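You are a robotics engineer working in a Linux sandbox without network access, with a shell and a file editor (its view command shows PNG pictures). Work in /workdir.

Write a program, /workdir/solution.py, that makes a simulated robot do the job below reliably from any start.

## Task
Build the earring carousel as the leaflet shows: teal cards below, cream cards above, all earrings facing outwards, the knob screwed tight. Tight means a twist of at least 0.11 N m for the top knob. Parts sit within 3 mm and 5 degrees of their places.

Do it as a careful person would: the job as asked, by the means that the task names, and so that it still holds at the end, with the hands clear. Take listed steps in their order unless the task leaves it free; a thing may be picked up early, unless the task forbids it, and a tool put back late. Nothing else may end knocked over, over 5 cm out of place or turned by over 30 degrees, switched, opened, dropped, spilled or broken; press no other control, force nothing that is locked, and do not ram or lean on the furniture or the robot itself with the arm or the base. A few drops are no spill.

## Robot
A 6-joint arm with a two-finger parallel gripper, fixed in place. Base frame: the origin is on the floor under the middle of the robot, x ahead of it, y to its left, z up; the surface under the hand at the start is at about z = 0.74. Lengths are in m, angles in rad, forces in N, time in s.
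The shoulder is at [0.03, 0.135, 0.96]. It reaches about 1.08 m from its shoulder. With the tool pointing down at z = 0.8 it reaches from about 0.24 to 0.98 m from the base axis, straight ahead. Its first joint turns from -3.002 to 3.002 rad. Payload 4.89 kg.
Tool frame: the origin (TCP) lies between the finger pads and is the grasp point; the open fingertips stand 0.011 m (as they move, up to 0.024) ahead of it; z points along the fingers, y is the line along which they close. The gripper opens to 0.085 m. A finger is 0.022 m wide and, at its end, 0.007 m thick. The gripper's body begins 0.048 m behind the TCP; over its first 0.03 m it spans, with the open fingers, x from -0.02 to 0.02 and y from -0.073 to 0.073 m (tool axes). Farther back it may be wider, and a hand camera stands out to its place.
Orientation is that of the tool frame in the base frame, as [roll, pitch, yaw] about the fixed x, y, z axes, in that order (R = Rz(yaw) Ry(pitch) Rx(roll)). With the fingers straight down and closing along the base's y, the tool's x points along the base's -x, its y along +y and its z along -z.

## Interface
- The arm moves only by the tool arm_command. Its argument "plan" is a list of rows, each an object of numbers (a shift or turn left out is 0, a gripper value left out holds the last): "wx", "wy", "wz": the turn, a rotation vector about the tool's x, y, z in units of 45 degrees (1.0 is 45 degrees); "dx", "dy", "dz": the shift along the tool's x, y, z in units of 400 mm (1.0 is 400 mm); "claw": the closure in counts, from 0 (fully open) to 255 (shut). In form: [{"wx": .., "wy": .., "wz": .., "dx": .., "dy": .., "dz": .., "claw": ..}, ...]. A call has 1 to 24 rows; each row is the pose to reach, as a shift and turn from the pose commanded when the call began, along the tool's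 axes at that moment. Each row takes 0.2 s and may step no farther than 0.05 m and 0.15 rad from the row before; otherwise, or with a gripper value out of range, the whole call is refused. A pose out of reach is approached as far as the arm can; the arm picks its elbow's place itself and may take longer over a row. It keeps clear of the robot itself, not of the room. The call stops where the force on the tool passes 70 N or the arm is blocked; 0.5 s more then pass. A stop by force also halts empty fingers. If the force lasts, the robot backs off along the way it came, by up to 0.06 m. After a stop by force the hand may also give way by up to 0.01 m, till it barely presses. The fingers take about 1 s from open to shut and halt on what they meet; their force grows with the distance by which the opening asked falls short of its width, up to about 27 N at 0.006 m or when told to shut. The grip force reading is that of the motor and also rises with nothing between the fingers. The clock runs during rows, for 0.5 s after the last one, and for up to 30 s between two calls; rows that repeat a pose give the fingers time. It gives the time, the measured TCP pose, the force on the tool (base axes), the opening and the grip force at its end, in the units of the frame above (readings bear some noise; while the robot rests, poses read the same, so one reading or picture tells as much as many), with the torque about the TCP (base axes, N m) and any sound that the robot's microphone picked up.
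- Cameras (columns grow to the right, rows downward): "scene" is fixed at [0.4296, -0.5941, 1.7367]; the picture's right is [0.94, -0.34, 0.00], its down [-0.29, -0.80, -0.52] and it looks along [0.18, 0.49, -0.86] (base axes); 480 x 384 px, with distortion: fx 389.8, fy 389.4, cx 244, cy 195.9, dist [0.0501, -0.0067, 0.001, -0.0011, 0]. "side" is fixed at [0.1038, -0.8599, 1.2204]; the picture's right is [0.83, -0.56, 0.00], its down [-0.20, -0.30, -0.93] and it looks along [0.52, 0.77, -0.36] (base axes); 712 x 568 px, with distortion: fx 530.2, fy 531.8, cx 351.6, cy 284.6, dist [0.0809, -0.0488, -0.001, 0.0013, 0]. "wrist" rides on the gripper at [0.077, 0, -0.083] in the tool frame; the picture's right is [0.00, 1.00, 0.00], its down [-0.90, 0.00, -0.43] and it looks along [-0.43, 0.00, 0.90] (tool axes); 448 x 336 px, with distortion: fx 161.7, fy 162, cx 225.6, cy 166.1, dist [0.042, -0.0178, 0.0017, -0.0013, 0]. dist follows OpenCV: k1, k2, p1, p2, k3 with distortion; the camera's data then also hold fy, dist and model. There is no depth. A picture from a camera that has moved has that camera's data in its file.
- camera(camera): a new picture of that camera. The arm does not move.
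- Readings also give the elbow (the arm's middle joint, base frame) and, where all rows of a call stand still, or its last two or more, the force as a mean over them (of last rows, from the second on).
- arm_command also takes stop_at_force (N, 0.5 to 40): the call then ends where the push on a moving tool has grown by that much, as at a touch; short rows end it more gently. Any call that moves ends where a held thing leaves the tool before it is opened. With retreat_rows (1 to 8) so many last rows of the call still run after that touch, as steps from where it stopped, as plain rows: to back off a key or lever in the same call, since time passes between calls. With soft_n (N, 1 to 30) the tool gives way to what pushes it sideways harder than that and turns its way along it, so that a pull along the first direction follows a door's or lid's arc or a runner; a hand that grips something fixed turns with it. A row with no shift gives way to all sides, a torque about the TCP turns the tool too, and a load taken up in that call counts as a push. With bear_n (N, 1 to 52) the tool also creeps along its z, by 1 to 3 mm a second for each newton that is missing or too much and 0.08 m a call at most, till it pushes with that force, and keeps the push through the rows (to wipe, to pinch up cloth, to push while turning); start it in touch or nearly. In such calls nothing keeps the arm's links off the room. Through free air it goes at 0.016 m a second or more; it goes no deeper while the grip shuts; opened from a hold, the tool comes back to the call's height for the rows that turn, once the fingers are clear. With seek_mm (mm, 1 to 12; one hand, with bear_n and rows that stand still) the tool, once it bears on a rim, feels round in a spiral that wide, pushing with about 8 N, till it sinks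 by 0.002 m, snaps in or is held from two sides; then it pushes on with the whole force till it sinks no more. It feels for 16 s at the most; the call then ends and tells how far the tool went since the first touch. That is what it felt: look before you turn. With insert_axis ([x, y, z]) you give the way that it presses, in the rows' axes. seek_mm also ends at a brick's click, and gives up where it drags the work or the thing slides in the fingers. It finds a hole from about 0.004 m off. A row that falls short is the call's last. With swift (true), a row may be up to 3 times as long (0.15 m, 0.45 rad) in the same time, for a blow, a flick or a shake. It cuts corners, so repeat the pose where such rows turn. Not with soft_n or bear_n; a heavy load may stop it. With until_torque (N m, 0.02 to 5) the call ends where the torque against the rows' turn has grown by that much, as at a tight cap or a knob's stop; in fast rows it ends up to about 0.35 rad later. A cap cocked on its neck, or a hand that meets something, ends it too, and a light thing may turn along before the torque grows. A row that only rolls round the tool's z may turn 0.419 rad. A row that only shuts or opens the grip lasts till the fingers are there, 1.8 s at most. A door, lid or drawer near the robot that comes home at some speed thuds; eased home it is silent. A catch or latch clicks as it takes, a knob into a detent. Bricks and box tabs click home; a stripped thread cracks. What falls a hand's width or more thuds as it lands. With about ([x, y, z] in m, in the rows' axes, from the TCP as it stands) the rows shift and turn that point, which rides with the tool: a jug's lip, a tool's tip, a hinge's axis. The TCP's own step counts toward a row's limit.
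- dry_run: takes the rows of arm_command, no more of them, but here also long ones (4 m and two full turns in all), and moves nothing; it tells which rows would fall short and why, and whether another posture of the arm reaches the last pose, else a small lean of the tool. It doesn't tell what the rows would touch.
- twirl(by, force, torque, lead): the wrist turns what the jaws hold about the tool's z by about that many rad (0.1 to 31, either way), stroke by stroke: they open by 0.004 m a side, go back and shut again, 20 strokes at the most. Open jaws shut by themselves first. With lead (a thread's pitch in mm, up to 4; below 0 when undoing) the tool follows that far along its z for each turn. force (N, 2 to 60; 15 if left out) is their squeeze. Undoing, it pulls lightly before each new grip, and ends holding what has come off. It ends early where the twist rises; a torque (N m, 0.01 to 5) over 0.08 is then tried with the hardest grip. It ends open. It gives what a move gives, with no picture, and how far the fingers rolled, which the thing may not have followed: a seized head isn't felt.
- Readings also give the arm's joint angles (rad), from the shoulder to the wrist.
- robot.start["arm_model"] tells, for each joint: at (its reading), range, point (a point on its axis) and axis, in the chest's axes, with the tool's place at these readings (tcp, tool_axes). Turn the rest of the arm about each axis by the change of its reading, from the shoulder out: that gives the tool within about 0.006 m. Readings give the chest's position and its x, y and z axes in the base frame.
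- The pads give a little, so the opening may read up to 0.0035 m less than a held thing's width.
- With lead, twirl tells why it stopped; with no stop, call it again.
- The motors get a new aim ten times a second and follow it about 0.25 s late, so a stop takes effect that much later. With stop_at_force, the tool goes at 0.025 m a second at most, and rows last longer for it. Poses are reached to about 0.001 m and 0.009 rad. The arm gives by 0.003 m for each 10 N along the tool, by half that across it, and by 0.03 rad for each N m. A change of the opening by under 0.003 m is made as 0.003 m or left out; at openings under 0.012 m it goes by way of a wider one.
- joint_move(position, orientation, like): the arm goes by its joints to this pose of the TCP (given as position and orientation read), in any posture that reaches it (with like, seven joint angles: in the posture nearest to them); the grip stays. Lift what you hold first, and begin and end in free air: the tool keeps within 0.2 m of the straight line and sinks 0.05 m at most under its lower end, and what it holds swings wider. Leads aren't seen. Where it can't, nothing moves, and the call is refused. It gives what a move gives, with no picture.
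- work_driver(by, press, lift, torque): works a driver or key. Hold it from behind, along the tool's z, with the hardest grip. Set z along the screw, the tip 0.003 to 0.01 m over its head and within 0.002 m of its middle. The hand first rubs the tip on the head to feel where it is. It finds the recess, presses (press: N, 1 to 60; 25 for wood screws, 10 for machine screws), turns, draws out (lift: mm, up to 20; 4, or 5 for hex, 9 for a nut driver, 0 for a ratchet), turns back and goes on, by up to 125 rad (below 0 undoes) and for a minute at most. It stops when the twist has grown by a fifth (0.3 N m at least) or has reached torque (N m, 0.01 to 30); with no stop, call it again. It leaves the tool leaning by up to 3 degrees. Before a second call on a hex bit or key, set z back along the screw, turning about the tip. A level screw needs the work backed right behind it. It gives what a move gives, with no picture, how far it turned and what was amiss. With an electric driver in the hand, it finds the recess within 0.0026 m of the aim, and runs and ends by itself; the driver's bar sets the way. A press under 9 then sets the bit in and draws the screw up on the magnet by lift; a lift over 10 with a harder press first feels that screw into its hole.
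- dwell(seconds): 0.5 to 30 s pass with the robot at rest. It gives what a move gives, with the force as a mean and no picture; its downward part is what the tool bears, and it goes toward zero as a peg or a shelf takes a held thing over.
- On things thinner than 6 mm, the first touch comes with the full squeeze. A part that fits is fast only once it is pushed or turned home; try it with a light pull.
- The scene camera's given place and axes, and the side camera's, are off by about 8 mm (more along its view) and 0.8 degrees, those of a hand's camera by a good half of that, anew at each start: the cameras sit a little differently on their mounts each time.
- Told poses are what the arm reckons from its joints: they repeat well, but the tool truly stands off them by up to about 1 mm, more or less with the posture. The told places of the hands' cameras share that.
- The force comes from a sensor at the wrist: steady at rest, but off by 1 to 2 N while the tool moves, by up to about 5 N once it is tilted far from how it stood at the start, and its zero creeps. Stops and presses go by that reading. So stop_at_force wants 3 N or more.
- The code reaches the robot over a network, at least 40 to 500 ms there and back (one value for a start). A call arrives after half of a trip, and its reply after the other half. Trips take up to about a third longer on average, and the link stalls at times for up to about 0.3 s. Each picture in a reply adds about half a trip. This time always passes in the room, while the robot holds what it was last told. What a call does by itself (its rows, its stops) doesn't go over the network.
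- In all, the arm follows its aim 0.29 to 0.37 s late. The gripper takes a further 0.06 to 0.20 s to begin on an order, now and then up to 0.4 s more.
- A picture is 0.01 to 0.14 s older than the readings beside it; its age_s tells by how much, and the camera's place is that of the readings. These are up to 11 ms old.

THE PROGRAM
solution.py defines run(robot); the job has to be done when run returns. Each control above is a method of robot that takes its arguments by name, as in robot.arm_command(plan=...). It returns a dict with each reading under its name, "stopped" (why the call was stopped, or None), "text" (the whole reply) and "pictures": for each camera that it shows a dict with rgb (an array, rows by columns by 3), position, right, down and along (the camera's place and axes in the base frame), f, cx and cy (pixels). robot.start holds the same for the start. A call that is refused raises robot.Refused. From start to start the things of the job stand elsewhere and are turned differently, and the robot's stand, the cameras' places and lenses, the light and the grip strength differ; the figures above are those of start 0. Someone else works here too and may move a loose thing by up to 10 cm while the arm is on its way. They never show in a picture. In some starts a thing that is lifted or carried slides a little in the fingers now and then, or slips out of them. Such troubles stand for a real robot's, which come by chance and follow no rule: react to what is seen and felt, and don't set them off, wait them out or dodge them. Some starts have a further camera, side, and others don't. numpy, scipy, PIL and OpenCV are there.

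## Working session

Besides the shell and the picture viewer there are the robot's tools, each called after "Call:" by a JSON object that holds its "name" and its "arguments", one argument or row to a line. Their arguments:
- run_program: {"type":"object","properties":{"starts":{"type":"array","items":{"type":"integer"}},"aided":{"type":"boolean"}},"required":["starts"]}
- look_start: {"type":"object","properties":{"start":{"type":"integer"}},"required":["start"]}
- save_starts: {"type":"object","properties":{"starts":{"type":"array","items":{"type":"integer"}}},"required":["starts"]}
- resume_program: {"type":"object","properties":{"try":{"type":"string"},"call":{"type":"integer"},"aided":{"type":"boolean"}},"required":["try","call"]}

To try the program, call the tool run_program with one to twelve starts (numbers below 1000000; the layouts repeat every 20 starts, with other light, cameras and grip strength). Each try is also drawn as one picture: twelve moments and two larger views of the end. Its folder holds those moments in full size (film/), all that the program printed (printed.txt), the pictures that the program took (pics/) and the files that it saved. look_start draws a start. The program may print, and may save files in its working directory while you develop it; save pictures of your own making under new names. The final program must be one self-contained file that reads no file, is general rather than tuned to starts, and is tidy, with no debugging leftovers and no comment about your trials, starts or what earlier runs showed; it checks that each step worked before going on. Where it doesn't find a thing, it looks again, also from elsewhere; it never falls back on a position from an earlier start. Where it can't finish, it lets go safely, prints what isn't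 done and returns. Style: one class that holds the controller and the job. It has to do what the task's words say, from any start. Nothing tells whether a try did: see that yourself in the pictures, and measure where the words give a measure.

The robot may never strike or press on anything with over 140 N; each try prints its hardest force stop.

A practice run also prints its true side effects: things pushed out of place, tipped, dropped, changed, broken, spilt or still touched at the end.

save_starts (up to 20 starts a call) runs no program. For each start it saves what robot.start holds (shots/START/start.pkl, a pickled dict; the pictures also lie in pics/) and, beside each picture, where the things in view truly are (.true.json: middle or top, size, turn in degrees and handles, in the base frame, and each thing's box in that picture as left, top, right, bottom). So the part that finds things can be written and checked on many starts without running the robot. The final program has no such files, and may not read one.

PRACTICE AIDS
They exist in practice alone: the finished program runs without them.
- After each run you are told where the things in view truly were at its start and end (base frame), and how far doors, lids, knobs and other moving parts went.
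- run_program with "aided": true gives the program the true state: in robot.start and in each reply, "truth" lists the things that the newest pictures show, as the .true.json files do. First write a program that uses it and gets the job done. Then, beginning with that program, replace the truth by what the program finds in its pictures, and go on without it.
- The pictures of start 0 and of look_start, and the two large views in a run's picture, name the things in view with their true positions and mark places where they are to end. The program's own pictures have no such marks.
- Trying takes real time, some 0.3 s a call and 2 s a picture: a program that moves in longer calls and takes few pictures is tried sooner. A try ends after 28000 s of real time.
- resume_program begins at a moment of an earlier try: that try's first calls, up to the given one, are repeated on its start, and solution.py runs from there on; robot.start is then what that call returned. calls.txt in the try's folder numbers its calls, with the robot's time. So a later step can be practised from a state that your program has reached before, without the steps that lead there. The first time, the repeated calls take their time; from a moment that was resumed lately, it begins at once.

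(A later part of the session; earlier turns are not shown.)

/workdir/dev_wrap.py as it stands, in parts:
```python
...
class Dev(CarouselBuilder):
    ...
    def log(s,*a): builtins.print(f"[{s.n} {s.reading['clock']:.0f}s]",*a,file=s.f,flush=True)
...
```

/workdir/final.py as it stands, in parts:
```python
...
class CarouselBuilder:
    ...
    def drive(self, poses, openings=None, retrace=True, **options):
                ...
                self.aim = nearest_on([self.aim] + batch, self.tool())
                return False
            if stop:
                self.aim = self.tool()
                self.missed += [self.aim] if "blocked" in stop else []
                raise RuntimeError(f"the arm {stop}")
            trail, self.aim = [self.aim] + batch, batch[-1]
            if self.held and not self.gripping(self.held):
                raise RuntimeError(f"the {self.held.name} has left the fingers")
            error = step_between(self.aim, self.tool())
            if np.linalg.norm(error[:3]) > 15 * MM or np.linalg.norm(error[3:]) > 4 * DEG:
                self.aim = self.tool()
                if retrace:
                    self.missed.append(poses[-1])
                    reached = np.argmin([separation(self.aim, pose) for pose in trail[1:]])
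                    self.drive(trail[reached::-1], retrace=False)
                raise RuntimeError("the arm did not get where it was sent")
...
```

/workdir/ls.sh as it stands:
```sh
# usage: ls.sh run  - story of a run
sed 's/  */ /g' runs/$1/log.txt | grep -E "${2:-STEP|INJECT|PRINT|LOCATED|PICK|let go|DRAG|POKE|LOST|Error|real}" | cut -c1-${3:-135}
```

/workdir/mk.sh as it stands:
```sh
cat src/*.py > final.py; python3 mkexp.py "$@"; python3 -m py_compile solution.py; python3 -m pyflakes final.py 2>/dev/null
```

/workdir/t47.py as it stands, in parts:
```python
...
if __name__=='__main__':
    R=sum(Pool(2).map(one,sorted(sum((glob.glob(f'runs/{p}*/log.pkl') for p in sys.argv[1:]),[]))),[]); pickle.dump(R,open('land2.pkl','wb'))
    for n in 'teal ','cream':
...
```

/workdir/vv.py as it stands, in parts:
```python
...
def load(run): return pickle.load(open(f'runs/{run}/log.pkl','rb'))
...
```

Call:
{"name": "resume_program", "arguments": {
  "try": "059_start145",
  "call": 602,
  "aided": true
}}

```text
start 145: the program ran to its end; ended at 1597 s after 89 calls; force stops 0; side effects: none; picture: runs/063_start145/film.png
truly, at the start (base frame, m): carousel foot middle [0.632, -0.101, 0.842], turned 21.0 degrees; bearing ring middle [1.007, 0.184, 0.745], turned -172.0 degrees; spacer tube middle [0.677, 0.358, 0.767], turned -74.0 degrees; large tier middle [0.575, 0.157, 0.76], turned -152.0 degrees; earring card middle [0.819, 0.391, 0.782], turned -79.0 degrees; earring card middle [0.857, 0.191, 0.782], turned -79.0 degrees; earring card middle [0.847, -0.141, 0.782], turned -95.0 degrees; earring card middle [0.841, -0.209, 0.782], turned -95.0 degrees; small tier middle [0.635, -0.289, 0.775], turned -122.0 degrees; earring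 card middle [0.831, 0.325, 0.782], turned -79.0 degrees; earring card middle [0.87, 0.124, 0.782], turned -79.0 degrees; earring card middle [0.853, -0.074, 0.782], turned -95.0 degrees; earring card middle [0.83, -0.345, 0.782], turned -95.0 degrees; top knob middle [0.751, -0.44, 0.749], turned 165.0 degrees; earring card middle [0.836, -0.277, 0.782], turned -95.0 degrees; card rack middle [0.843, -0.209, 0.751], turned -95.0 degrees
truly, at the end (base frame, m): carousel foot middle [0.632, -0.101, 0.842], turned 21.0 degrees; spacer tube middle [0.632, -0.1, 0.834], turned -71.0 degrees; large tier middle [0.632, -0.101, 0.786], turned -178.0 degrees; earring card middle [0.572, -0.103, 0.806], turned -88.0 degrees; earring card middle [0.635, -0.162, 0.806], turned 2.0 degrees; earring card middle [0.63, -0.04, 0.806], turned -178.0 degrees; earring card middle [0.693, -0.099, 0.806], turned 92.0 degrees; small tier middle [0.632, -0.101, 0.896], turned -87.0 degrees; earring card middle [0.634, -0.143, 0.901], turned 3.0 degrees; earring card middle [0.674, -0.098, 0.901], turned 93.0 degrees; earring card middle [0.63, -0.058, 0.901], turned -177.0 degrees; earring card middle [0.589, -0.102, 0.901], turned -87.0 degrees; top knob middle [0.632, -0.101, 0.941], turned 178.0 degrees; card rack middle [0.843, -0.209, 0.751], turned -95.0 degrees; earring card middle [0.835, -0.277, 0.782], turned -95.0 degrees; earring card middle [0.844, 0.258, 0.782], turned -79.0 degrees
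The carousel is built.
```

```bash
cd /workdir; for r in $(ls runs | tail -1); do sh ls.sh $r "STEP|LOCATED|PRINT|let go|entered|read|seated|PICK|DRAG|BUG|MOVED" 170; echo; done; sh ls.sh 059_start145 "STOP|SLIDE|ENTER|PICK|measure small" 170 | head -30
```

```text
[0 1389s] STEP 14 cream card 4
[3 1392s] seated cream card 28/32 move [ 0.1 1. -0.2 0.1 1.5 0.2] err [ 1.3 -3. 0.8] yaw -2.1 tilt 178
[3 1392s] read False pattern 0.32 lettering 0.01
[3 1392s] PICK cream card tilt 15 gyaw -90.0 roll -0.4 span 0.44 gaps [20. 3.8 13.4 20. 20. 20. 20. ]
[13 1411s] let go at -0.6 F [-0.4, 0.0, 3.6]
[21 1423s] LOCATED cream card at [579.7 129.8 1. ] lean 90 x_up 1.00 top 90 base None err [-0.3 -0.2 -0.2] yaw 44.8 tilt 90
[29 1465s] DRAG True 72 at [ 476. -128.7 1. ] lean 90 x_up 1.00 top 90 base None err [-4. -2.7 -0.2] yaw -44.2 tilt 90
[40 1494s] DRAG True 50 at [ 436.2 -311.3 1. ] lean 90 x_up 1.00 top 89 base None err [-2.8 -2.3 -0.2] yaw -44.9 tilt 90
[51 1525s] DRAG True 58 at [ 422.3 -315.3 1. ] lean 90 x_up 1.00 top -180 base None err [-2.7 0.7 -0.2] yaw -33.5 tilt 90
[60 1541s] DRAG True 12 at [ 411.3 -324.9 1. ] lean 90 x_up 1.00 top -180 base None err [-0.7 1.1 -0.2] yaw -44.5 tilt 90
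[69 1556s] DRAG True 10 at [ 381.2 -311.4 1. ] lean 90 x_up 1.00 top 179 base None err [-1.8 1.6 -0.2] yaw 44.3 tilt 90
[72 1559s] PICK cream card tilt 0 gyaw -90.0 roll -1.6 span 0.48 gaps [20. 20. 20. 20. 20. 8.5 20. ]
[83 1586s] entered [ 0.1 -0.5] h 5.5 F [1.4, -0.9, 0.1]
[84 1588s] let go at 1.0 F [1.1, -0.9, 0.5]
[89 1597s] seated cream card 33/34 move [ 0. 0.4 -0. 0.1 0.5 0. ] err [-0.5 -0.5 0.8] yaw -0.5 tilt 3
[89 1597s] read True pattern 0.32 lettering 0.37
[89 1597s] PRINT The carousel is built.

[8 1130s] STOP [3] row 8: the force on the tool changed by a [0.7352, -0.0137, 0.771] [1.1, -0.4, 1.3] 0.0 
[19 1167s] STOP [3] row 8: the force on the tool changed by a [0.5144, -0.0168, 0.7684] [0.0, 0.3, 1.5] 0.0 
[30 1201s] STOP [3] row 8: the force on the tool changed by a [0.4481, -0.2853, 0.7686] [0.3, 0.0, 2.1] 0.0 
[42 1235s] STOP [3] row 8: the force on the tool changed by a [0.4534, -0.2953, 0.7686] [-0.1, 0.3, 1.3] 0.0 
[49 1248s] PICK cream card tilt 0 gyaw -90.0 roll 1.6 span 0.45 gaps [20. 20. 20. 20. 20. 8.7 20. ]
[56 1263s] ENTER roll -0.4 gaps [20. 5.3 14.2 20. 20. 20. 20. ] held err [-0.2 0.6 1.8] yaw 11.5 tilt 90
[58 1263s] SLIDE cream card world [-1.7 -0.5 -2.3] tilt 88.0 -> 156.0 at [0.459, -0.176, 0.813] after 8.3 w 0.002
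[59 1270s] SLIDE cream card world [ 0.5 -0.9 0.4] tilt 156.0 -> 177.0 at [0.616, -0.024, 0.921] after 14.0 w 0.002
[61 1277s] measure small tier v [6] True 50/114 move [-0.2 1.4 0. 0. 0. 0. ] err [-1.7 0.5 0.8] yaw -0.4 tilt 0
[61 1277s] STOP [3] row 12: the force on the tool changed by [0.6242, -0.0598, 0.9629] [-0.9, 1.8, 2.4] 0.002 
[66 1284s] measure small tier v [7] True 57/113 move [-0.5 1.3 0. 0. 0. 0.1] err [-0.9 0.3 0.8] yaw -0.3 tilt 0
[66 1284s] STOP [3] row 12: the force on the tool changed by [0.6247, -0.0605, 0.9629] [-1.1, 2.0, 2.2] 0.002 
[71 1291s] measure small tier v [8] True 54/113 move [-0.7 1.3 0. 0. 0. 0.3] err [-1.1 0.3 0.8] yaw -0.0 tilt 0
[71 1291s] STOP [3] row 13: the force on the tool changed by [0.6228, -0.0603, 0.9627] [-1.1, 1.9, 2.3] 0.002 
[76 1298s] measure small tier v [9] True 59/111 move [-0.5 1. 0. 0. 0. 0.1] err [-0.9 1. 0.8] yaw 0.1 tilt 0
[76 1298s] STOP [3] row 12: the force on the tool changed by [0.6254, -0.0607, 0.9626] [-1.3, 2.0, 1.7] 0.002 
[81 1305s] measure small tier v [10] True 56/112 move [-0.6 0.8 0. 0. 0. -0.2] err [-1. 0.8 0.8] yaw -0.1 tilt 0
[81 1305s] STOP [3] row 12: the force on the tool changed by [0.6222, -0.0604, 0.9623] [-0.8, 2.0, 2.3] 0.002 
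[86 1312s] measure small tier v [11] True 62/113 move [-1.2 0.9 0. 0. 0. -0.3] err [-1.6 0.9 0.8] yaw -0.4 tilt 0
[86 1312s] STOP [3] row 13: the force on the tool changed by [0.6239, -0.0605, 0.9624] [-1.4, 1.9, 1.8] 0.002 
[91 1319s] measure small tier v [12] True 52/103 move [-0.9 0.4 0. 0. 0. 0.3] err [-1.3 0.4 0.8] yaw -0.0 tilt 0
[91 1319s] STOP [3] row 12: the force on the tool changed by [0.6231, -0.0607, 0.9623] [-1.1, 2.2, 1.9] 0.002 
[96 1326s] measure small tier v [13] True 69/113 move [-0.9 1.1 0. 0. 0. -0.1] err [-1.4 1.1 0.8] yaw -0.2 tilt 0
[96 1326s] STOP [3] row 13: the force on the tool changed by [0.6245, -0.0606, 0.9625] [-1.4, 2.3, 2.2] 0.002 
[101 1333s] measure small tier v [14] True 56/106 move [-1.1 0.5 0. 0. 0. 0.1] err [-1.5 0.5 0.8] yaw -0.1 tilt 0
[101 1333s] STOP [3] row 13: the force on the tool changed by [0.6221, -0.0607, 0.9622] [-0.3, 1.6, 2.3] 0.002 
[106 1340s] measure small tier v [15] True 69/112 move [-1.2 1. 0. 0. 0. -0. ] err [-1.6 1. 0.8] yaw -0.1 tilt 0
[106 1340s] STOP [3] row 13: the force on the tool changed by [0.6262, -0.0605, 0.9624] [-1.2, 1.9, 1.9] 0.002 
[111 1347s] measure small tier v [16] True 58/103 move [-1.1 1. 0. 0. 0. -0.3] err [-1.5 1. 0.8] yaw -0.3 tilt 0
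[111 1347s] STOP [3] row 13: the force on the tool changed by [0.6209, -0.0604, 0.962] [-1.4, 1.7, 1.8] 0.002 
```

```bash
cd /workdir; sh mk.sh "dict(limit=1000)"; awk 'length>120' final.py | head; cat > chk.py <<'EOF'
# usage: chk.py <run prefixes>: end state of aided dev runs, from the last truth of each thing
import sys,glob,pickle,numpy as np
for f in sorted(sum((glob.glob(f'runs/{p}*/log.pkl') for p in sys.argv[1:]),[])):
    L=pickle.load(open(f,'rb')); log=open(f.replace('log.pkl','log.txt')).read().splitlines()
    T=[]
    for tr in [v['truth'] for v in L['views'][-6:]]+[L['calls'][-1][2].get('truth',[])]:
        for a in tr: T=[b for b in T if not(b['name']==a['name'] and np.linalg.norm(np.subtract(a['centre'],b['centre']))<.02)]+[a]
    foot=[a for a in T if a['name']=='carousel foot']
    c=np.array(foot[0]['centre'][:2]) if foot else np.zeros(2); bad=[]; n=0
    for a in T:
        d=np.array(a['centre'][:2])-c
        if a['name']=='earring card' and np.hypot(*d)<.08:
            out=(np.degrees(np.arctan2(d[1],d[0]))-a['yaw']+90+180)%360-180; n+=1
            if abs(out)>6 or a['tilt']>4 or min(abs(a['centre'][2]-z) for z in(.806,.901))>.0015: bad.append((a['centre'],round(out),a['tilt']))
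    P=[l for l in log if 'PRINT' in l]
    print(f[5:17],P[-1][:60] if P else '','setbacks',sum('Setback' in l for l in P),'drops',sum('left the' in l for l in P),'cards',n,'bad',bad,'MOVED',sum('MOVED' in l for l in log),'BUG',sum('BUG' in l for l in log))
EOF
python3 chk.py 057
```

```text
057_start138 [390 929s] PRINT The carousel is built. setbacks 1 drops 1 cards 9 bad [([0.645, -0.202, 0.93], 0, 0)] MOVED 0 BUG 0
057_start139 [607 1123s] PRINT The carousel is built. setbacks 3 drops 2 cards 9 bad [([0.609, -0.232, 0.923], 2, 1)] MOVED 3 BUG 0
057_start140 [375 819s] PRINT The carousel is built. setbacks 1 drops 1 cards 9 bad [([0.521, -0.023, 0.93], 2, 0)] MOVED 1 BUG 0
057_start141 [382 825s] PRINT The carousel is built. setbacks 0 drops 0 cards 9 bad [([0.558, -0.183, 0.93], 4, 1)] MOVED 1 BUG 0
057_start142 [450 926s] PRINT The carousel is built. setbacks 1 drops 1 cards 9 bad [([0.688, -0.145, 0.93], 3, 0)] MOVED 0 BUG 0
057_start143 [368 888s] PRINT The carousel is built. setbacks 0 drops 0 cards 8 bad [] MOVED 0 BUG 0
057_start144 [779 1670s] PRINT Setback at cream card 3: the cream card is setbacks 6 drops 3 cards 7 bad [([0.631, -0.176, 0.908], 6, 18)] MOVED 3 BUG 0
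057_start145 [509 1255s] PRINT Not done: cream card 4, the check of the c setbacks 10 drops 3 cards 8 bad [([0.673, -0.099, 0.93], 1, 0)] MOVED 2 BUG 0
057_start146 [353 831s] PRINT Not done: cream card 2, cream card 3, cream setbacks 8 drops 1 cards 6 bad [([0.542, -0.197, 0.925], 0, 1)] MOVED 34 BUG 0
057_start147 [546 1182s] PRINT The carousel is built. setbacks 3 drops 3 cards 9 bad [([0.479, -0.479, 0.93], 3, 0)] MOVED 1 BUG 0
057_start148 [378 857s] PRINT The carousel is built. setbacks 0 drops 0 cards 8 bad [] MOVED 0 BUG 0
057_start149 [491 1032s] PRINT The carousel is built. setbacks 3 drops 3 cards 8 bad [] MOVED 1 BUG 0
```

Call:
{"name": "run_program", "arguments": {
  "starts": [150,151,152,153,154,155,156,157,158,159,160,161],
  "aided": true
}}

```text
start 150: the program ran to its end; ended at 1087 s after 418 calls; force stops 0; side effects: none; picture: runs/064_start150/film.png
truly, at the start (base frame, m): carousel foot middle [0.607, 0.173, 0.842], turned -102.0 degrees; bearing ring middle [0.756, 0.241, 0.745], turned 83.0 degrees; spacer tube middle [0.913, 0.557, 0.767], turned -125.0 degrees; large tier middle [0.487, 0.422, 0.76], turned -96.0 degrees; earring card middle [0.736, 0.631, 0.782], turned -90.0 degrees; earring card middle [0.736, 0.427, 0.782], turned -90.0 degrees; earring card middle [0.773, 0.076, 0.782], turned -84.0 degrees; earring card middle [0.78, 0.009, 0.782], turned -84.0 degrees; small tier middle [0.64, -0.018, 0.775], turned -117.0 degrees; earring card middle [0.736, 0.563, 0.782], turned -90.0 degrees; earring card middle [0.737, 0.359, 0.782], turned -90.0 degrees; earring card middle [0.766, 0.144, 0.782], turned -84.0 degrees; earring card middle [0.793, -0.127, 0.782], turned -84.0 degrees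; top knob middle [0.52, -0.115, 0.749], turned -161.0 degrees; earring card middle [0.786, -0.059, 0.782], turned -84.0 degrees; card rack middle [0.782, 0.009, 0.751], turned -84.0 degrees
truly, at the end (base frame, m): carousel foot middle [0.607, 0.173, 0.842], turned -102.0 degrees; bearing ring middle [0.607, 0.172, 0.761], turned 149.0 degrees; spacer tube middle [0.607, 0.173, 0.834], turned -113.0 degrees; large tier middle [0.607, 0.173, 0.786], turned -113.0 degrees; earring card middle [0.63, 0.228, 0.806], turned 157.0 degrees; earring card middle [0.551, 0.196, 0.806], turned -113.0 degrees; earring card middle [0.582, 0.117, 0.806], turned -23.0 degrees; earring card middle [0.662, 0.148, 0.806], turned 67.0 degrees; small tier middle [0.606, 0.173, 0.896], turned -112.0 degrees; earring card middle [0.567, 0.188, 0.901], turned -112.0 degrees; earring card middle [0.591, 0.133, 0.901], turned -22.0 degrees; earring card middle [0.621, 0.213, 0.901], turned 158.0 degrees; earring card middle [0.646, 0.157, 0.901], turned 68.0 degrees; top knob middle [0.607, 0.173, 0.941], turned 179.0 degrees; earring card middle [0.786, -0.059, 0.782], turned -84.0 degrees; card rack middle [0.782, 0.009, 0.751], turned -84.0 degrees
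Setback at the small tier: the small tier is not where it was.
The carousel is built.

start 151: the program ran to its end; ended at 2379 s after 1001 calls; force stops 0; side effects: none; picture: runs/064_start151/film.png
truly, at the start (base frame, m): carousel foot middle [0.532, -0.056, 0.842], turned 172.0 degrees; bearing ring middle [0.886, 0.09, 0.745], turned 169.0 degrees; spacer tube middle [0.885, 0.333, 0.767], turned 95.0 degrees; large tier middle [0.509, 0.149, 0.76], turned 127.0 degrees; earring card middle [0.717, 0.298, 0.782], turned -93.0 degrees; earring card middle [0.708, 0.094, 0.782], turned -93.0 degrees; earring card middle [0.692, -0.143, 0.782], turned -81.0 degrees; earring card middle [0.703, -0.211, 0.782], turned -81.0 degrees; small tier middle [0.493, -0.291, 0.775], turned 84.0 degrees; earring card middle [0.714, 0.23, 0.782], turned -93.0 degrees; earring card middle [0.705, 0.026, 0.782], turned -93.0 degrees; earring card middle [0.681, -0.076, 0.782], turned -81.0 degrees; earring card middle [0.725, -0.345, 0.782], turned -81.0 degrees; top knob middle [0.58, -0.431, 0.749], turned -57.0 degrees; earring card middle [0.714, -0.278, 0.782], turned -81.0 degrees; card rack middle [0.705, -0.21, 0.751], turned -81.0 degrees
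truly, at the end (base frame, m): carousel foot middle [0.532, -0.056, 0.842], turned 172.0 degrees; bearing ring middle [0.532, -0.056, 0.761], turned 112.0 degrees; spacer tube middle [0.532, -0.056, 0.834], turned 89.0 degrees; large tier middle [0.532, -0.056, 0.786], turned 112.0 degrees; earring card middle [0.51, 0.0, 0.806], turned -158.0 degrees; earring card middle [0.476, -0.079, 0.806], turned -68.0 degrees; earring card middle [0.555, -0.112, 0.806], turned 22.0 degrees; earring card middle [0.589, -0.034, 0.806], turned 112.0 degrees; small tier middle [0.532, -0.056, 0.896], turned 115.0 degrees; earring card middle [0.57, -0.038, 0.901], turned 115.0 degrees; earring card middle [0.235, -0.604, 0.742], turned 91.0 degrees; earring card middle [0.682, -0.076, 0.782], turned -81.0 degrees; earring card middle [0.493, -0.074, 0.901], turned -65.0 degrees; top knob middle [0.532, -0.056, 0.941], turned -65.0 degrees; earring card middle [0.711, 0.162, 0.782], turned -92.0 degrees; card rack middle [0.713, 0.162, 0.751], turned -92.0 degrees
Setback at teal card 1: the arm stopped in row 22: the held thing left the tool; the commanded pose is now the measured one.
Setback at the knob: the knob is not where it was.
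Setback at cream card 3: the cream card does not go in.
Setback at cream card 3: the cream card is nowhere to be seen.
Setback at cream card 3: the cream card is nowhere to be seen.
Setback at cream card 3: the cream card is nowhere to be seen.
elf.robot.camera(camera="wrist")["pictures"]["wrist"])
                   ~~~~~~~~~~~~~~~~~^^^^^^^^^^^^^^^^
  File "solution.py", line 2065, in call
    if s.n>EXP.get('limit',700): raise SystemExit('call limit')
                                 ^^^^^^^^^^^^^^^^^^^^^^^^^^^^^^
SystemExit: call limit

start 152: the program ran to its end; ended at 789 s after 353 calls; force stops 0; side effects: none; picture: runs/064_start152/film.png
truly, at the start (base frame, m): carousel foot middle [0.655, -0.044, 0.842], turned -105.0 degrees; bearing ring middle [0.573, 0.361, 0.745], turned -157.0 degrees; spacer tube middle [0.648, 0.474, 0.767], turned 87.0 degrees; large tier middle [0.596, 0.183, 0.76], turned -155.0 degrees; earring card middle [0.846, 0.406, 0.782], turned -88.0 degrees; earring card middle [0.854, 0.202, 0.782], turned -88.0 degrees; earring card middle [0.798, -0.146, 0.782], turned -94.0 degrees; earring card middle [0.793, -0.214, 0.782], turned -94.0 degrees; small tier middle [0.424, -0.232, 0.775], turned 86.0 degrees; earring card middle [0.849, 0.338, 0.782], turned -88.0 degrees; earring card middle [0.857, 0.134, 0.782], turned -88.0 degrees; earring card middle [0.802, -0.078, 0.782], turned -94.0 degrees; earring card middle [0.784, -0.349, 0.782], turned -94.0 degrees; top knob middle [0.648, -0.363, 0.749], turned -147.0 degrees; earring card middle [0.789, -0.281, 0.782], turned -94.0 degrees; card rack middle [0.795, -0.214, 0.751], turned -94.0 degrees
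truly, at the end (base frame, m): carousel foot middle [0.655, -0.044, 0.842], turned -105.0 degrees; bearing ring middle [0.656, -0.044, 0.761], turned -158.0 degrees; spacer tube middle [0.655, -0.045, 0.834], turned 64.0 degrees; large tier middle [0.655, -0.044, 0.786], turned -156.0 degrees; earring card middle [0.711, -0.02, 0.806], turned 114.0 degrees; earring card middle [0.6, -0.069, 0.806], turned -66.0 degrees; earring card middle [0.68, -0.1, 0.806], turned 24.0 degrees; earring card middle [0.631, 0.011, 0.806], turned -156.0 degrees; small tier middle [0.656, -0.045, 0.896], turned 114.0 degrees; earring card middle [0.638, -0.006, 0.901], turned -156.0 degrees; earring card middle [0.617, -0.063, 0.901], turned -66.0 degrees; earring card middle [0.694, -0.028, 0.901], turned 114.0 degrees; earring card middle [0.673, -0.084, 0.901], turned 24.0 degrees; top knob middle [0.655, -0.044, 0.941], turned -139.0 degrees; earring card middle [0.789, -0.281, 0.782], turned -94.0 degrees
The carousel is built.

start 153: the program ran to its end; ended at 2026 s after 842 calls; force stops 0; side effects: none; picture: runs/064_start153/film.png
truly, at the start (base frame, m): carousel foot middle [0.636, -0.115, 0.842], turned 17.0 degrees; bearing ring middle [0.883, 0.186, 0.745], turned -119.0 degrees; spacer tube middle [0.907, -0.067, 0.767], turned -18.0 degrees; large tier middle [0.611, 0.109, 0.76], turned -112.0 degrees; earring card middle [0.78, 0.196, 0.782], turned -83.0 degrees; earring card middle [0.805, -0.007, 0.782], turned -83.0 degrees; earring card middle [0.839, -0.29, 0.782], turned -92.0 degrees; earring card middle [0.836, -0.358, 0.782], turned -92.0 degrees; small tier middle [0.669, -0.335, 0.775], turned 168.0 degrees;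 earring card middle [0.788, 0.128, 0.782], turned -83.0 degrees; earring card middle [0.814, -0.074, 0.782], turned -83.0 degrees; earring card middle [0.842, -0.222, 0.782], turned -92.0 degrees; earring card middle [0.83, -0.494, 0.782], turned -92.0 degrees; top knob middle [0.629, -0.454, 0.749], turned 80.0 degrees
truly, at the end (base frame, m): carousel foot middle [0.636, -0.115, 0.842], turned 17.0 degrees; bearing ring middle [0.637, -0.115, 0.761], turned -137.0 degrees; spacer tube middle [0.637, -0.115, 0.834], turned -24.0 degrees; large tier middle [0.637, -0.114, 0.786], turned -114.0 degrees; earring card middle [0.66, -0.06, 0.806], turned 156.0 degrees; earring card middle [0.612, -0.17, 0.806], turned -24.0 degrees; earring card middle [0.693, -0.138, 0.806], turned 66.0 degrees; earring card middle [0.581, -0.09, 0.806], turned -114.0 degrees; small tier middle [0.637, -0.115, 0.896], turned 158.0 degrees; earring card middle [0.676, -0.13, 0.901], turned 68.0 degrees; earring card middle [0.652, -0.075, 0.901], turned 158.0 degrees; earring card middle [0.621, -0.155, 0.901], turned -22.0 degrees; earring card middle [0.597, -0.1, 0.901], turned -112.0 degrees; top knob middle [0.637, -0.115, 0.941], turned 83.0 degrees; earring card middle [0.798, 0.061, 0.782], turned -83.0 degrees; card rack middle [0.799, 0.061, 0.751], turned -83.0 degrees
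Setback at cream card 4: the arm stopped in row 12: the held thing left the tool; the commanded pose is now the measured one.
Setback at cream card 4: the arm stopped in row 14: the held thing left the tool; the commanded pose is now the measured one.
Setback at cream card 4: the arm stopped in row 4: the held thing left the tool; the commanded pose is now the measured one.
Setback at cream card 4: the arm stopped in row 21: the held thing left the tool; the commanded pose is now the measured one.
Setback at cream card 4: the arm stopped in row 24: the held thing left the tool; the commanded pose is now the measured one.
The carousel is built.

start 154: the program ran to its end; ended at 2084 s after 1001 calls; force stops 0; side effects: none; picture: runs/064_start154/film.png
truly, at the start (base frame, m): carousel foot middle [0.649, -0.251, 0.842], turned 170.0 degrees; bearing ring middle [0.57, 0.277, 0.745], turned 94.0 degrees; spacer tube middle [0.759, 0.253, 0.767], turned 179.0 degrees; large tier middle [0.556, -0.02, 0.76], turned 169.0 degrees; earring card middle [0.856, 0.143, 0.782], turned -99.0 degrees; earring card middle [0.826, -0.059, 0.782], turned -99.0 degrees; earring card middle [0.802, -0.364, 0.782], turned -90.0 degrees; earring card middle [0.801, -0.432, 0.782], turned -90.0 degrees; small tier middle [0.577, -0.514, 0.775], turned 179.0 degrees; earring card middle [0.846, 0.075, 0.782], turned -99.0 degrees; earring card middle [0.816, -0.126, 0.782], turned -99.0 degrees; earring card middle [0.802, -0.296, 0.782], turned -90.0 degrees; earring card middle [0.801, -0.568, 0.782], turned -90.0 degrees; top knob middle [0.79, -0.643, 0.749], turned -22.0 degrees; earring card middle [0.836, 0.008, 0.782], turned -99.0 degrees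; card rack middle [0.838, 0.008, 0.751], turned -99.0 degrees
truly, at the end (base frame, m): carousel foot middle [0.649, -0.251, 0.842], turned 170.0 degrees; bearing ring middle [0.65, -0.251, 0.761], turned 96.0 degrees; spacer tube middle [0.649, -0.252, 0.834], turned 173.0 degrees; large tier middle [0.649, -0.252, 0.786], turned 156.0 degrees; earring card middle [0.673, -0.196, 0.806], turned 156.0 degrees; earring card middle [0.704, -0.275, 0.806], turned 66.0 degrees; earring card middle [0.625, -0.307, 0.806], turned -24.0 degrees; earring card middle [0.593, -0.228, 0.806], turned -114.0 degrees; small tier middle [0.649, -0.251, 0.896], turned 152.0 degrees; earring card middle [0.628, -0.288, 0.901], turned -28.0 degrees; earring card middle [0.321, -0.55, 0.742], turned 104.0 degrees; earring card middle [0.668, -0.213, 0.901], turned 152.0 degrees; earring card middle [0.611, -0.231, 0.901], turned -118.0 degrees; top knob middle [0.649, -0.251, 0.941], turned 6.0 degrees
Setback at the knob: the knob is not where it was.
Setback at cream card 4: the cream card does not hang right.
Setback at cream card 4: the arm stopped in row 7: the held thing left the tool; the commanded pose is now the measured one.
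elf.robot.camera(camera="wrist")["pictures"]["wrist"])
                   ~~~~~~~~~~~~~~~~~^^^^^^^^^^^^^^^^
  File "solution.py", line 2065, in call
    if s.n>EXP.get('limit',700): raise SystemExit('call limit')
                                 ^^^^^^^^^^^^^^^^^^^^^^^^^^^^^^
SystemExit: call limit

start 155: the program ran to its end; ended at 858 s after 351 calls; force stops 0; side effects: none; picture: runs/064_start155/film.png
truly, at the start (base frame, m): carousel foot middle [0.614, -0.073, 0.842], turned 66.0 degrees; bearing ring middle [0.696, 0.054, 0.745], turned 95.0 degrees; spacer tube middle [0.715, 0.199, 0.767], turned -159.0 degrees; large tier middle [0.582, 0.206, 0.76], turned 164.0 degrees; earring card middle [0.793, 0.336, 0.782], turned -90.0 degrees; earring card middle [0.793, 0.132, 0.782], turned -90.0 degrees; earring card middle [0.775, -0.263, 0.782], turned -91.0 degrees; earring card middle [0.774, -0.331, 0.782], turned -91.0 degrees; small tier middle [0.612, -0.286, 0.775], turned 39.0 degrees; earring card middle [0.793, 0.268, 0.782], turned -90.0 degrees; earring card middle [0.793, 0.064, 0.782], turned -90.0 degrees; earring card middle [0.777, -0.195, 0.782], turned -91.0 degrees; earring card middle [0.771, -0.467, 0.782], turned -91.0 degrees; top knob middle [0.621, -0.403, 0.749], turned 36.0 degrees
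truly, at the end (base frame, m): carousel foot middle [0.614, -0.073, 0.842], turned 66.0 degrees; bearing ring middle [0.614, -0.072, 0.761], turned 139.0 degrees; spacer tube middle [0.614, -0.073, 0.834], turned -158.0 degrees; large tier middle [0.614, -0.073, 0.786], turned 155.0 degrees; earring card middle [0.559, -0.047, 0.806], turned -115.0 degrees; earring card middle [0.589, -0.128, 0.806], turned -25.0 degrees; earring card middle [0.669, -0.099, 0.806], turned 65.0 degrees; earring card middle [0.64, -0.018, 0.806], turned 155.0 degrees; small tier middle [0.613, -0.073, 0.896], turned 65.0 degrees; earring card middle [0.595, -0.112, 0.901], turned -25.0 degrees; earring card middle [0.651, -0.091, 0.901], turned 65.0 degrees; earring card middle [0.632, -0.035, 0.901], turned 155.0 degrees; earring card middle [0.575, -0.056, 0.901], turned -115.0 degrees; top knob middle [0.614, -0.073, 0.941], turned 41.0 degrees; card rack middle [0.776, -0.331, 0.751], turned -91.0 degrees; earring card middle [0.773, -0.399, 0.782], turned -91.0 degrees
The carousel is built.

start 156: the program ran to its end; ended at 2125 s after 1001 calls; force stops 0; side effects: none; picture: runs/064_start156/film.png
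truly, at the start (base frame, m): carousel foot middle [0.697, -0.054, 0.842], turned 61.0 degrees; bearing ring middle [0.724, 0.434, 0.745], turned 31.0 degrees; spacer tube middle [0.808, 0.45, 0.767], turned 115.0 degrees; large tier middle [0.637, 0.192, 0.76], turned -122.0 degrees; earring card middle [0.874, 0.348, 0.782], turned -81.0 degrees; earring card middle [0.906, 0.147, 0.782], turned -81.0 degrees; earring card middle [0.847, -0.217, 0.782], turned -87.0 degrees; earring card middle [0.851, -0.285, 0.782], turned -87.0 degrees; small tier middle [0.726, -0.252, 0.775], turned 166.0 degrees; earring card middle [0.885, 0.281, 0.782], turned -81.0 degrees; earring card middle [0.917, 0.079, 0.782], turned -81.0 degrees; earring card middle [0.844, -0.149, 0.782], turned -87.0 degrees; earring card middle [0.858, -0.421, 0.782], turned -87.0 degrees; top knob middle [0.66, -0.383, 0.749], turned -50.0 degrees
truly, at the end (base frame, m): carousel foot middle [0.697, -0.054, 0.842], turned 61.0 degrees; bearing ring middle [0.697, -0.054, 0.761], turned 22.0 degrees; spacer tube middle [0.697, -0.054, 0.834], turned 106.0 degrees; large tier middle [0.696, -0.054, 0.786], turned -113.0 degrees; earring card middle [0.641, -0.029, 0.806], turned -113.0 degrees; earring card middle [0.673, -0.11, 0.806], turned -23.0 degrees; earring card middle [0.719, 0.002, 0.806], turned 157.0 degrees; earring card middle [0.752, -0.078, 0.806], turned 67.0 degrees; small tier middle [0.697, -0.053, 0.896], turned 158.0 degrees; earring card middle [0.714, -0.014, 0.901], turned 158.0 degrees; earring card middle [0.681, -0.093, 0.901], turned -22.0 degrees; earring card middle [0.384, -0.402, 0.742], turned 124.0 degrees; earring card middle [0.658, -0.036, 0.901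], turned -112.0 degrees; top knob middle [0.697, -0.054, 0.941], turned -46.0 degrees; earring card middle [0.855, -0.353, 0.782], turned -87.0 degrees
Setback at cream card 4: the cream card is not seen in its place.
Setback at cream card 4: the cream card does not hang right.
Setback at cream card 4: the arm stopped in row 23: the held thing left the tool; the commanded pose is now the measured one.
elf.robot.camera(camera="wrist")["pictures"]["wrist"])
                   ~~~~~~~~~~~~~~~~~^^^^^^^^^^^^^^^^
  File "solution.py", line 2065, in call
    if s.n>EXP.get('limit',700): raise SystemExit('call limit')
                                 ^^^^^^^^^^^^^^^^^^^^^^^^^^^^^^
SystemExit: call limit

start 157: the program ran to its end; ended at 875 s after 367 calls; force stops 0; side effects: none; picture: runs/064_start157/film.png
truly, at the start (base frame, m): carousel foot middle [0.602, -0.095, 0.842], turned 67.0 degrees; bearing ring middle [0.879, 0.426, 0.745], turned -133.0 degrees; spacer tube middle [0.902, 0.353, 0.767], turned -171.0 degrees; large tier middle [0.563, 0.134, 0.76], turned -81.0 degrees; earring card middle [0.934, 0.237, 0.782], turned -106.0 degrees; earring card middle [0.877, 0.041, 0.782], turned -106.0 degrees; earring card middle [0.778, -0.227, 0.782], turned -91.0 degrees; earring card middle [0.777, -0.295, 0.782], turned -91.0 degrees; small tier middle [0.636, -0.288, 0.775], turned -68.0 degrees; earring card middle [0.915, 0.172, 0.782], turned -106.0 degrees; earring card middle [0.858, -0.024, 0.782], turned -106.0 degrees; earring card middle [0.78, -0.159, 0.782], turned -91.0 degrees; earring card middle [0.773, -0.43, 0.782], turned -91.0 degrees; top knob middle [0.432, -0.353, 0.749], turned 66.0 degrees
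truly, at the end (base frame, m): carousel foot middle [0.602, -0.095, 0.842], turned 67.0 degrees; bearing ring middle [0.602, -0.095, 0.761], turned -64.0 degrees; spacer tube middle [0.602, -0.095, 0.834], turned -174.0 degrees; large tier middle [0.602, -0.095, 0.786], turned -113.0 degrees; earring card middle [0.546, -0.072, 0.806], turned -113.0 degrees; earring card middle [0.658, -0.118, 0.806], turned 67.0 degrees; earring card middle [0.578, -0.151, 0.806], turned -23.0 degrees; earring card middle [0.625, -0.039, 0.806], turned 157.0 degrees; small tier middle [0.602, -0.095, 0.896], turned -23.0 degrees; earring card middle [0.563, -0.078, 0.901], turned -113.0 degrees; earring card middle [0.619, -0.056, 0.901], turned 157.0 degrees; earring card middle [0.64, -0.112, 0.901], turned 67.0 degrees; earring card middle [0.585, -0.134, 0.901], turned -23.0 degrees; top knob middle [0.602, -0.095, 0.941], turned 72.0 degrees; earring card middle [0.896, 0.106, 0.782], turned -106.0 degrees; card rack middle [0.898, 0.106, 0.751], turned -106.0 degrees
Setback at the ring: the arm stopped in row 7: the held thing left the tool; the commanded pose is now the measured one.
The carousel is built.

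start 158: the program ran to its end; ended at 852 s after 360 calls; force stops 0; side effects: none; picture: runs/064_start158/film.png
truly, at the start (base frame, m): carousel foot middle [0.608, -0.186, 0.842], turned -78.0 degrees; bearing ring middle [0.64, 0.306, 0.745], turned -124.0 degrees; spacer tube middle [0.591, -0.072, 0.767], turned -1.0 degrees; large tier middle [0.543, 0.064, 0.76], turned 109.0 degrees; earring card middle [0.773, 0.221, 0.782], turned -76.0 degrees; earring card middle [0.823, 0.023, 0.782], turned -76.0 degrees; earring card middle [0.753, -0.336, 0.782], turned -89.0 degrees; earring card middle [0.754, -0.404, 0.782], turned -89.0 degrees; small tier middle [0.573, -0.485, 0.775], turned -114.0 degrees; earring card middle [0.79, 0.155, 0.782], turned -76.0 degrees; earring card middle [0.84, -0.043, 0.782], turned -76.0 degrees; earring card middle [0.751, -0.268, 0.782], turned -89.0 degrees; earring card middle [0.758, -0.54, 0.782], turned -89.0 degrees; top knob middle [0.686, -0.365, 0.749], turned -106.0 degrees; earring card middle [0.807, 0.089, 0.782], turned -76.0 degrees; card rack middle [0.809, 0.09, 0.751], turned -76.0 degrees
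truly, at the end (base frame, m): carousel foot middle [0.608, -0.186, 0.842], turned -78.0 degrees; bearing ring middle [0.608, -0.186, 0.761], turned -136.0 degrees; spacer tube middle [0.608, -0.187, 0.834], turned 0.0 degrees; large tier middle [0.608, -0.187, 0.786], turned 67.0 degrees; earring card middle [0.585, -0.243, 0.806], turned -23.0 degrees; earring card middle [0.664, -0.209, 0.806], turned 67.0 degrees; earring card middle [0.631, -0.131, 0.806], turned 157.0 degrees; earring card middle [0.552, -0.163, 0.806], turned -113.0 degrees; small tier middle [0.609, -0.186, 0.896], turned -111.0 degrees; earring card middle [0.625, -0.147, 0.901], turned 159.0 degrees; earring card middle [0.594, -0.226, 0.901], turned -21.0 degrees; earring card middle [0.645, -0.202, 0.901], turned 69.0 degrees; earring card middle [0.569, -0.172, 0.901], turned -111.0 degrees; top knob middle [0.608, -0.186, 0.941], turned -103.0 degrees
The carousel is built.

start 159: the program ran to its end; ended at 1212 s after 550 calls; force stops 0; side effects: none; picture: runs/064_start159/film.png
truly, at the start (base frame, m): carousel foot middle [0.567, -0.231, 0.842], turned -90.0 degrees; bearing ring middle [0.813, -0.145, 0.745], turned -112.0 degrees; spacer tube middle [0.631, 0.183, 0.767], turned -129.0 degrees; large tier middle [0.498, 0.018, 0.76], turned -176.0 degrees; earring card middle [0.742, 0.18, 0.782], turned -91.0 degrees; earring card middle [0.739, -0.024, 0.782], turned -91.0 degrees; earring card middle [0.746, -0.342, 0.782], turned -77.0 degrees; earring card middle [0.761, -0.408, 0.782], turned -77.0 degrees; small tier middle [0.568, -0.459, 0.775], turned -176.0 degrees; earring card middle [0.741, 0.112, 0.782], turned -91.0 degrees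; earring card middle [0.739, -0.092, 0.782], turned -91.0 degrees; earring card middle [0.73, -0.276, 0.782], turned -77.0 degrees; earring card middle [0.793, -0.54, 0.782], turned -77.0 degrees; top knob middle [0.605, -0.357, 0.749], turned 72.0 degrees
truly, at the end (base frame, m): carousel foot middle [0.567, -0.231, 0.842], turned -90.0 degrees; bearing ring middle [0.566, -0.231, 0.761], turned -157.0 degrees; spacer tube middle [0.567, -0.231, 0.834], turned -129.0 degrees; large tier middle [0.566, -0.231, 0.786], turned -179.0 degrees; earring card middle [0.568, -0.291, 0.806], turned 1.0 degrees; earring card middle [0.565, -0.17, 0.806], turned -179.0 degrees; earring card middle [0.627, -0.23, 0.806], turned 91.0 degrees; earring card middle [0.506, -0.232, 0.806], turned -89.0 degrees; small tier middle [0.566, -0.231, 0.896], turned 180.0 degrees; earring card middle [0.567, -0.188, 0.901], turned 180.0 degrees; earring card middle [0.565, -0.273, 0.901], turned 0.0 degrees; earring card middle [0.609, -0.231, 0.901], turned 90.0 degrees; earring card middle [0.524, -0.231, 0.901], turned -90.0 degrees; top knob middle [0.567, -0.231, 0.941], turned 79.0 degrees
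Setback at cream card 2: the arm stopped in row 4: the held thing left the tool; the commanded pose is now the measured one.
Setback at cream card 2: the arm stopped in row 22: the held thing left the tool; the commanded pose is now the measured one.
The carousel is built.

start 160: the program ran to its end; ended at 798 s after 347 calls; force stops 0; side effects: none; picture: runs/064_start160/film.png
truly, at the start (base frame, m): carousel foot middle [0.538, -0.06, 0.842], turned 79.0 degrees; bearing ring middle [0.797, 0.428, 0.745], turned 68.0 degrees; spacer tube middle [0.786, 0.105, 0.767], turned -164.0 degrees; large tier middle [0.469, 0.152, 0.76], turned -132.0 degrees; earring card middle [0.718, 0.208, 0.782], turned -94.0 degrees; earring card middle [0.705, 0.005, 0.782], turned -94.0 degrees; earring card middle [0.807, -0.246, 0.782], turned -87.0 degrees; earring card middle [0.81, -0.314, 0.782], turned -87.0 degrees; small tier middle [0.49, -0.281, 0.775], turned -128.0 degrees; earring card middle [0.714, 0.141, 0.782], turned -94.0 degrees; earring card middle [0.7, -0.063, 0.782], turned -94.0 degrees; earring card middle [0.803, -0.178, 0.782], turned -87.0 degrees; earring card middle [0.816, -0.45, 0.782], turned -87.0 degrees; top knob middle [0.694, -0.359, 0.749], turned 153.0 degrees; earring card middle [0.709, 0.073, 0.782], turned -94.0 degrees; card rack middle [0.711, 0.073, 0.751], turned -94.0 degrees
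truly, at the end (base frame, m): carousel foot middle [0.538, -0.06, 0.842], turned 79.0 degrees; bearing ring middle [0.538, -0.06, 0.761], turned -22.0 degrees; spacer tube middle [0.538, -0.06, 0.834], turned -177.0 degrees; large tier middle [0.538, -0.059, 0.786], turned -132.0 degrees; earring card middle [0.578, -0.015, 0.806], turned 138.0 degrees; earring card middle [0.497, -0.104, 0.806], turned -42.0 degrees; earring card middle [0.494, -0.018, 0.806], turned -132.0 degrees; earring card middle [0.583, -0.1, 0.806], turned 48.0 degrees; small tier middle [0.538, -0.06, 0.896], turned -132.0 degrees; earring card middle [0.567, -0.029, 0.901], turned 138.0 degrees; earring card middle [0.509, -0.092, 0.901], turned -42.0 degrees; earring card middle [0.57, -0.089, 0.901], turned 48.0 degrees; earring card middle [0.506, -0.032, 0.901], turned -132.0 degrees; top knob middle [0.538, -0.06, 0.941], turned 159.0 degrees; earring card middle [0.709, 0.073, 0.782], turned -94.0 degrees; card rack middle [0.711, 0.073, 0.751], turned -94.0 degrees
The carousel is built.

start 161: the program ran to its end; ended at 1137 s after 467 calls; force stops 0; side effects: none; picture: runs/064_start161/film.png
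truly, at the start (base frame, m): carousel foot middle [0.522, -0.202, 0.842], turned 178.0 degrees; bearing ring middle [0.617, 0.223, 0.745], turned 160.0 degrees; spacer tube middle [0.598, 0.156, 0.767], turned -3.0 degrees; large tier middle [0.545, 0.011, 0.76], turned 19.0 degrees; earring card middle [0.684, 0.153, 0.782], turned -89.0 degrees; earring card middle [0.688, -0.051, 0.782], turned -89.0 degrees; earring card middle [0.743, -0.382, 0.782], turned -90.0 degrees; earring card middle [0.743, -0.45, 0.782], turned -90.0 degrees; small tier middle [0.613, -0.374, 0.775], turned -78.0 degrees; earring card middle [0.685, 0.085, 0.782], turned -89.0 degrees; earring card middle [0.69, -0.119, 0.782], turned -89.0 degrees; earring card middle [0.743, -0.314, 0.782], turned -90.0 degrees; earring card middle [0.743, -0.586, 0.782], turned -90.0 degrees; top knob middle [0.594, -0.634, 0.749], turned 8.0 degrees
truly, at the end (base frame, m): carousel foot middle [0.522, -0.202, 0.842], turned 178.0 degrees; bearing ring middle [0.522, -0.202, 0.761], turned 140.0 degrees; spacer tube middle [0.523, -0.202, 0.834], turned -20.0 degrees; large tier middle [0.523, -0.201, 0.786], turned 26.0 degrees; earring card middle [0.577, -0.175, 0.806], turned 116.0 degrees; earring card middle [0.468, -0.228, 0.806], turned -64.0 degrees; earring card middle [0.497, -0.146, 0.806], turned -154.0 degrees; earring card middle [0.55, -0.256, 0.806], turned 26.0 degrees; small tier middle [0.522, -0.202, 0.896], turned -65.0 degrees; earring card middle [0.56, -0.184, 0.901], turned 115.0 degrees; earring card middle [0.505, -0.163, 0.901], turned -155.0 degrees; earring card middle [0.54, -0.241, 0.901], turned 25.0 degrees; earring card middle [0.484, -0.22, 0.901],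 turned -65.0 degrees; top knob middle [0.522, -0.202, 0.941], turned 17.0 degrees; earring card middle [0.687, 0.017, 0.782], turned -89.0 degrees
Setback at finding the parts: the arm did not get where it was sent.
Setback at teal card 1: the arm stopped in row 11: the held thing left the tool; the commanded pose is now the measured one.
Setback at teal card 1: the arm stopped in row 16: the held thing left the tool; the commanded pose is now the measured one.
The carousel is built.
```

```bash
cd /workdir; sh ls.sh 064_start154 "STEP 1[3-9]|LOCATED|PRINT|let go|entered|read|seated|PICK|BUG|MOVED" 170 | sed -n '/STEP 14/,$p' | head -40
```

```text
[335 750s] STEP 14 cream card 4
[338 754s] seated cream card 39/39 move [ 0. -0.3 -0. 0.1 0.5 0.1] err [ 1.1 -1. 0.2] yaw 0.4 tilt 1
[338 754s] read True pattern 0.3 lettering 0.4
[338 754s] PICK cream card tilt 30 gyaw 90.0 roll 1.6 span 0.67 gaps [20. 20. 20. 20. 20. 20. 20.]
[350 776s] entered [ 0.8 -4.1] h 6.1 F [0.3, -1.6, 0.8]
[351 777s] let go at 0.9 F [-0.2, -1.2, 1.0]
[356 783s] seated cream card 25/27 move [ 0.1 0.4 -0. -0.2 1.4 0.1] err [-2.6 0.7 0.2] yaw -1.0 tilt 3
[359 789s] seated cream card 27/36 move [-0.2 2.5 0.6 -0.5 -2.6 0. ] err [-2.7 4.5 0.2] yaw 0.6 tilt 3
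[359 789s] read False pattern 0.05 lettering 0.07
[359 789s] PICK cream card tilt 15 gyaw 90.0 roll 1.5 span 0.61 gaps [20. 2.6 14.4 20. 20. 20. 20. ]
[369 806s] let go at -0.4 F [1.0, -1.1, 3.1]
[377 817s] LOCATED cream card at [ 463. -385.3 1. ] lean 90 x_up -1.00 top 158 base None err [ 0. 0.7 -0.8] yaw -43.6 tilt 90
[406 882s] PICK cream card tilt 0 gyaw -90.0 roll 1.6 span 0.68 gaps [20. 20. 20. 20. 20. 8.5 20. ]
[418 908s] entered [0.1 1.8] h 5.7 F [0.9, 0.9, -0.2]
[419 910s] let go at 0.5 F [0.8, 1.4, 0.2]
[424 916s] seated cream card 23/23 move [-0.1 1.3 0.1 -0.1 -0.5 0.1] err [-1.5 -0.7 0.2] yaw -0.0 tilt 180
[424 916s] read False pattern 0.3 lettering 0.04
[424 916s] PICK cream card tilt 15 gyaw -90.0 roll 1.5 span 0.61 gaps [20. 3.8 13.4 20. 20. 20. 20. ]
[434 934s] let go at -0.5 F [1.2, 2.1, 0.6]
[442 944s] LOCATED cream card at [ 457.6 -369.4 1. ] lean 90 x_up 1.00 top -68 base None err [-0.4 0.6 -0.8] yaw -36.8 tilt 90
[482 1042s] PICK cream card tilt 0 gyaw 90.0 roll 1.6 span 0.69 gaps [20. 20. 20. 20. 20. 8.5 20. ]
[504 1084s] entered [-0.2 -0.6] h 6.4 F [-0.8, -1.6, 0.0]
[505 1085s] let go at 0.8 F [0.3, -1.8, 0.9]
[510 1092s] seated cream card 22/25 move [ 0. -0.8 -0. 0.2 1.1 -0.1] err [-0.9 1.8 0.2] yaw 0.2 tilt 1
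[513 1097s] seated cream card 30/40 move [-0.1 1.1 0.3 -0.2 -1.4 -0.1] err [-0.9 1.8 0.2] yaw 0.2 tilt 1
[513 1097s] read False pattern 0.0 lettering 0.05
[513 1097s] PICK cream card tilt 15 gyaw -90.0 roll 1.5 span 0.61 gaps [20. 3.8 13.4 20. 20. 20. 20. ]
[523 1114s] let go at -0.6 F [0.8, 1.4, 0.5]
[531 1125s] LOCATED cream card at [ 456.9 -374.5 1. ] lean 90 x_up 1.00 top 112 base None err [-0.1 0.5 -0.8] yaw 16.0 tilt 90
[561 1197s] PICK cream card tilt 0 gyaw 90.0 roll 1.6 span 0.65 gaps [20. 20. 20. 20. 20. 8.6 20. ]
[584 1241s] entered [-0.2 0.9] h 6.2 F [-0.5, -2.1, 1.0]
[585 1242s] let go at 1.4 F [-0.5, -1.7, 3.0]
[587 1245s] PRINT Setback at cream card 4: the cream card does not hang right.
[592 1252s] seated cream card 20/25 move [ 0.1 -0.8 -0. 0.2 1.4 0. ] err [-1.3 1.4 0.2] yaw 0.3 tilt 1
[595 1257s] seated cream card 28/40 move [-0.1 0.5 0.3 -0.1 -1.4 -0.1] err [-1.3 1.4 0.2] yaw 0.3 tilt 1
[595 1257s] read False pattern 0.0 lettering 0.07
[595 1257s] PICK cream card tilt 15 gyaw -90.0 roll 1.5 span 0.61 gaps [20. 3.8 13.4 20. 20. 20. 20. ]
[605 1274s] let go at -0.3 F [0.7, 1.1, 2.3]
[613 1285s] LOCATED cream card at [ 457.1 -373.8 1. ] lean 90 x_up 1.00 top 112 base None err [ 0.1 0.2 -0.8] yaw -7.1 tilt 90
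[643 1357s] PICK cream card tilt 0 gyaw 90.0 roll 1.6 span 0.66 gaps [20. 20. 20. 20. 20. 8.5 20. ]
```

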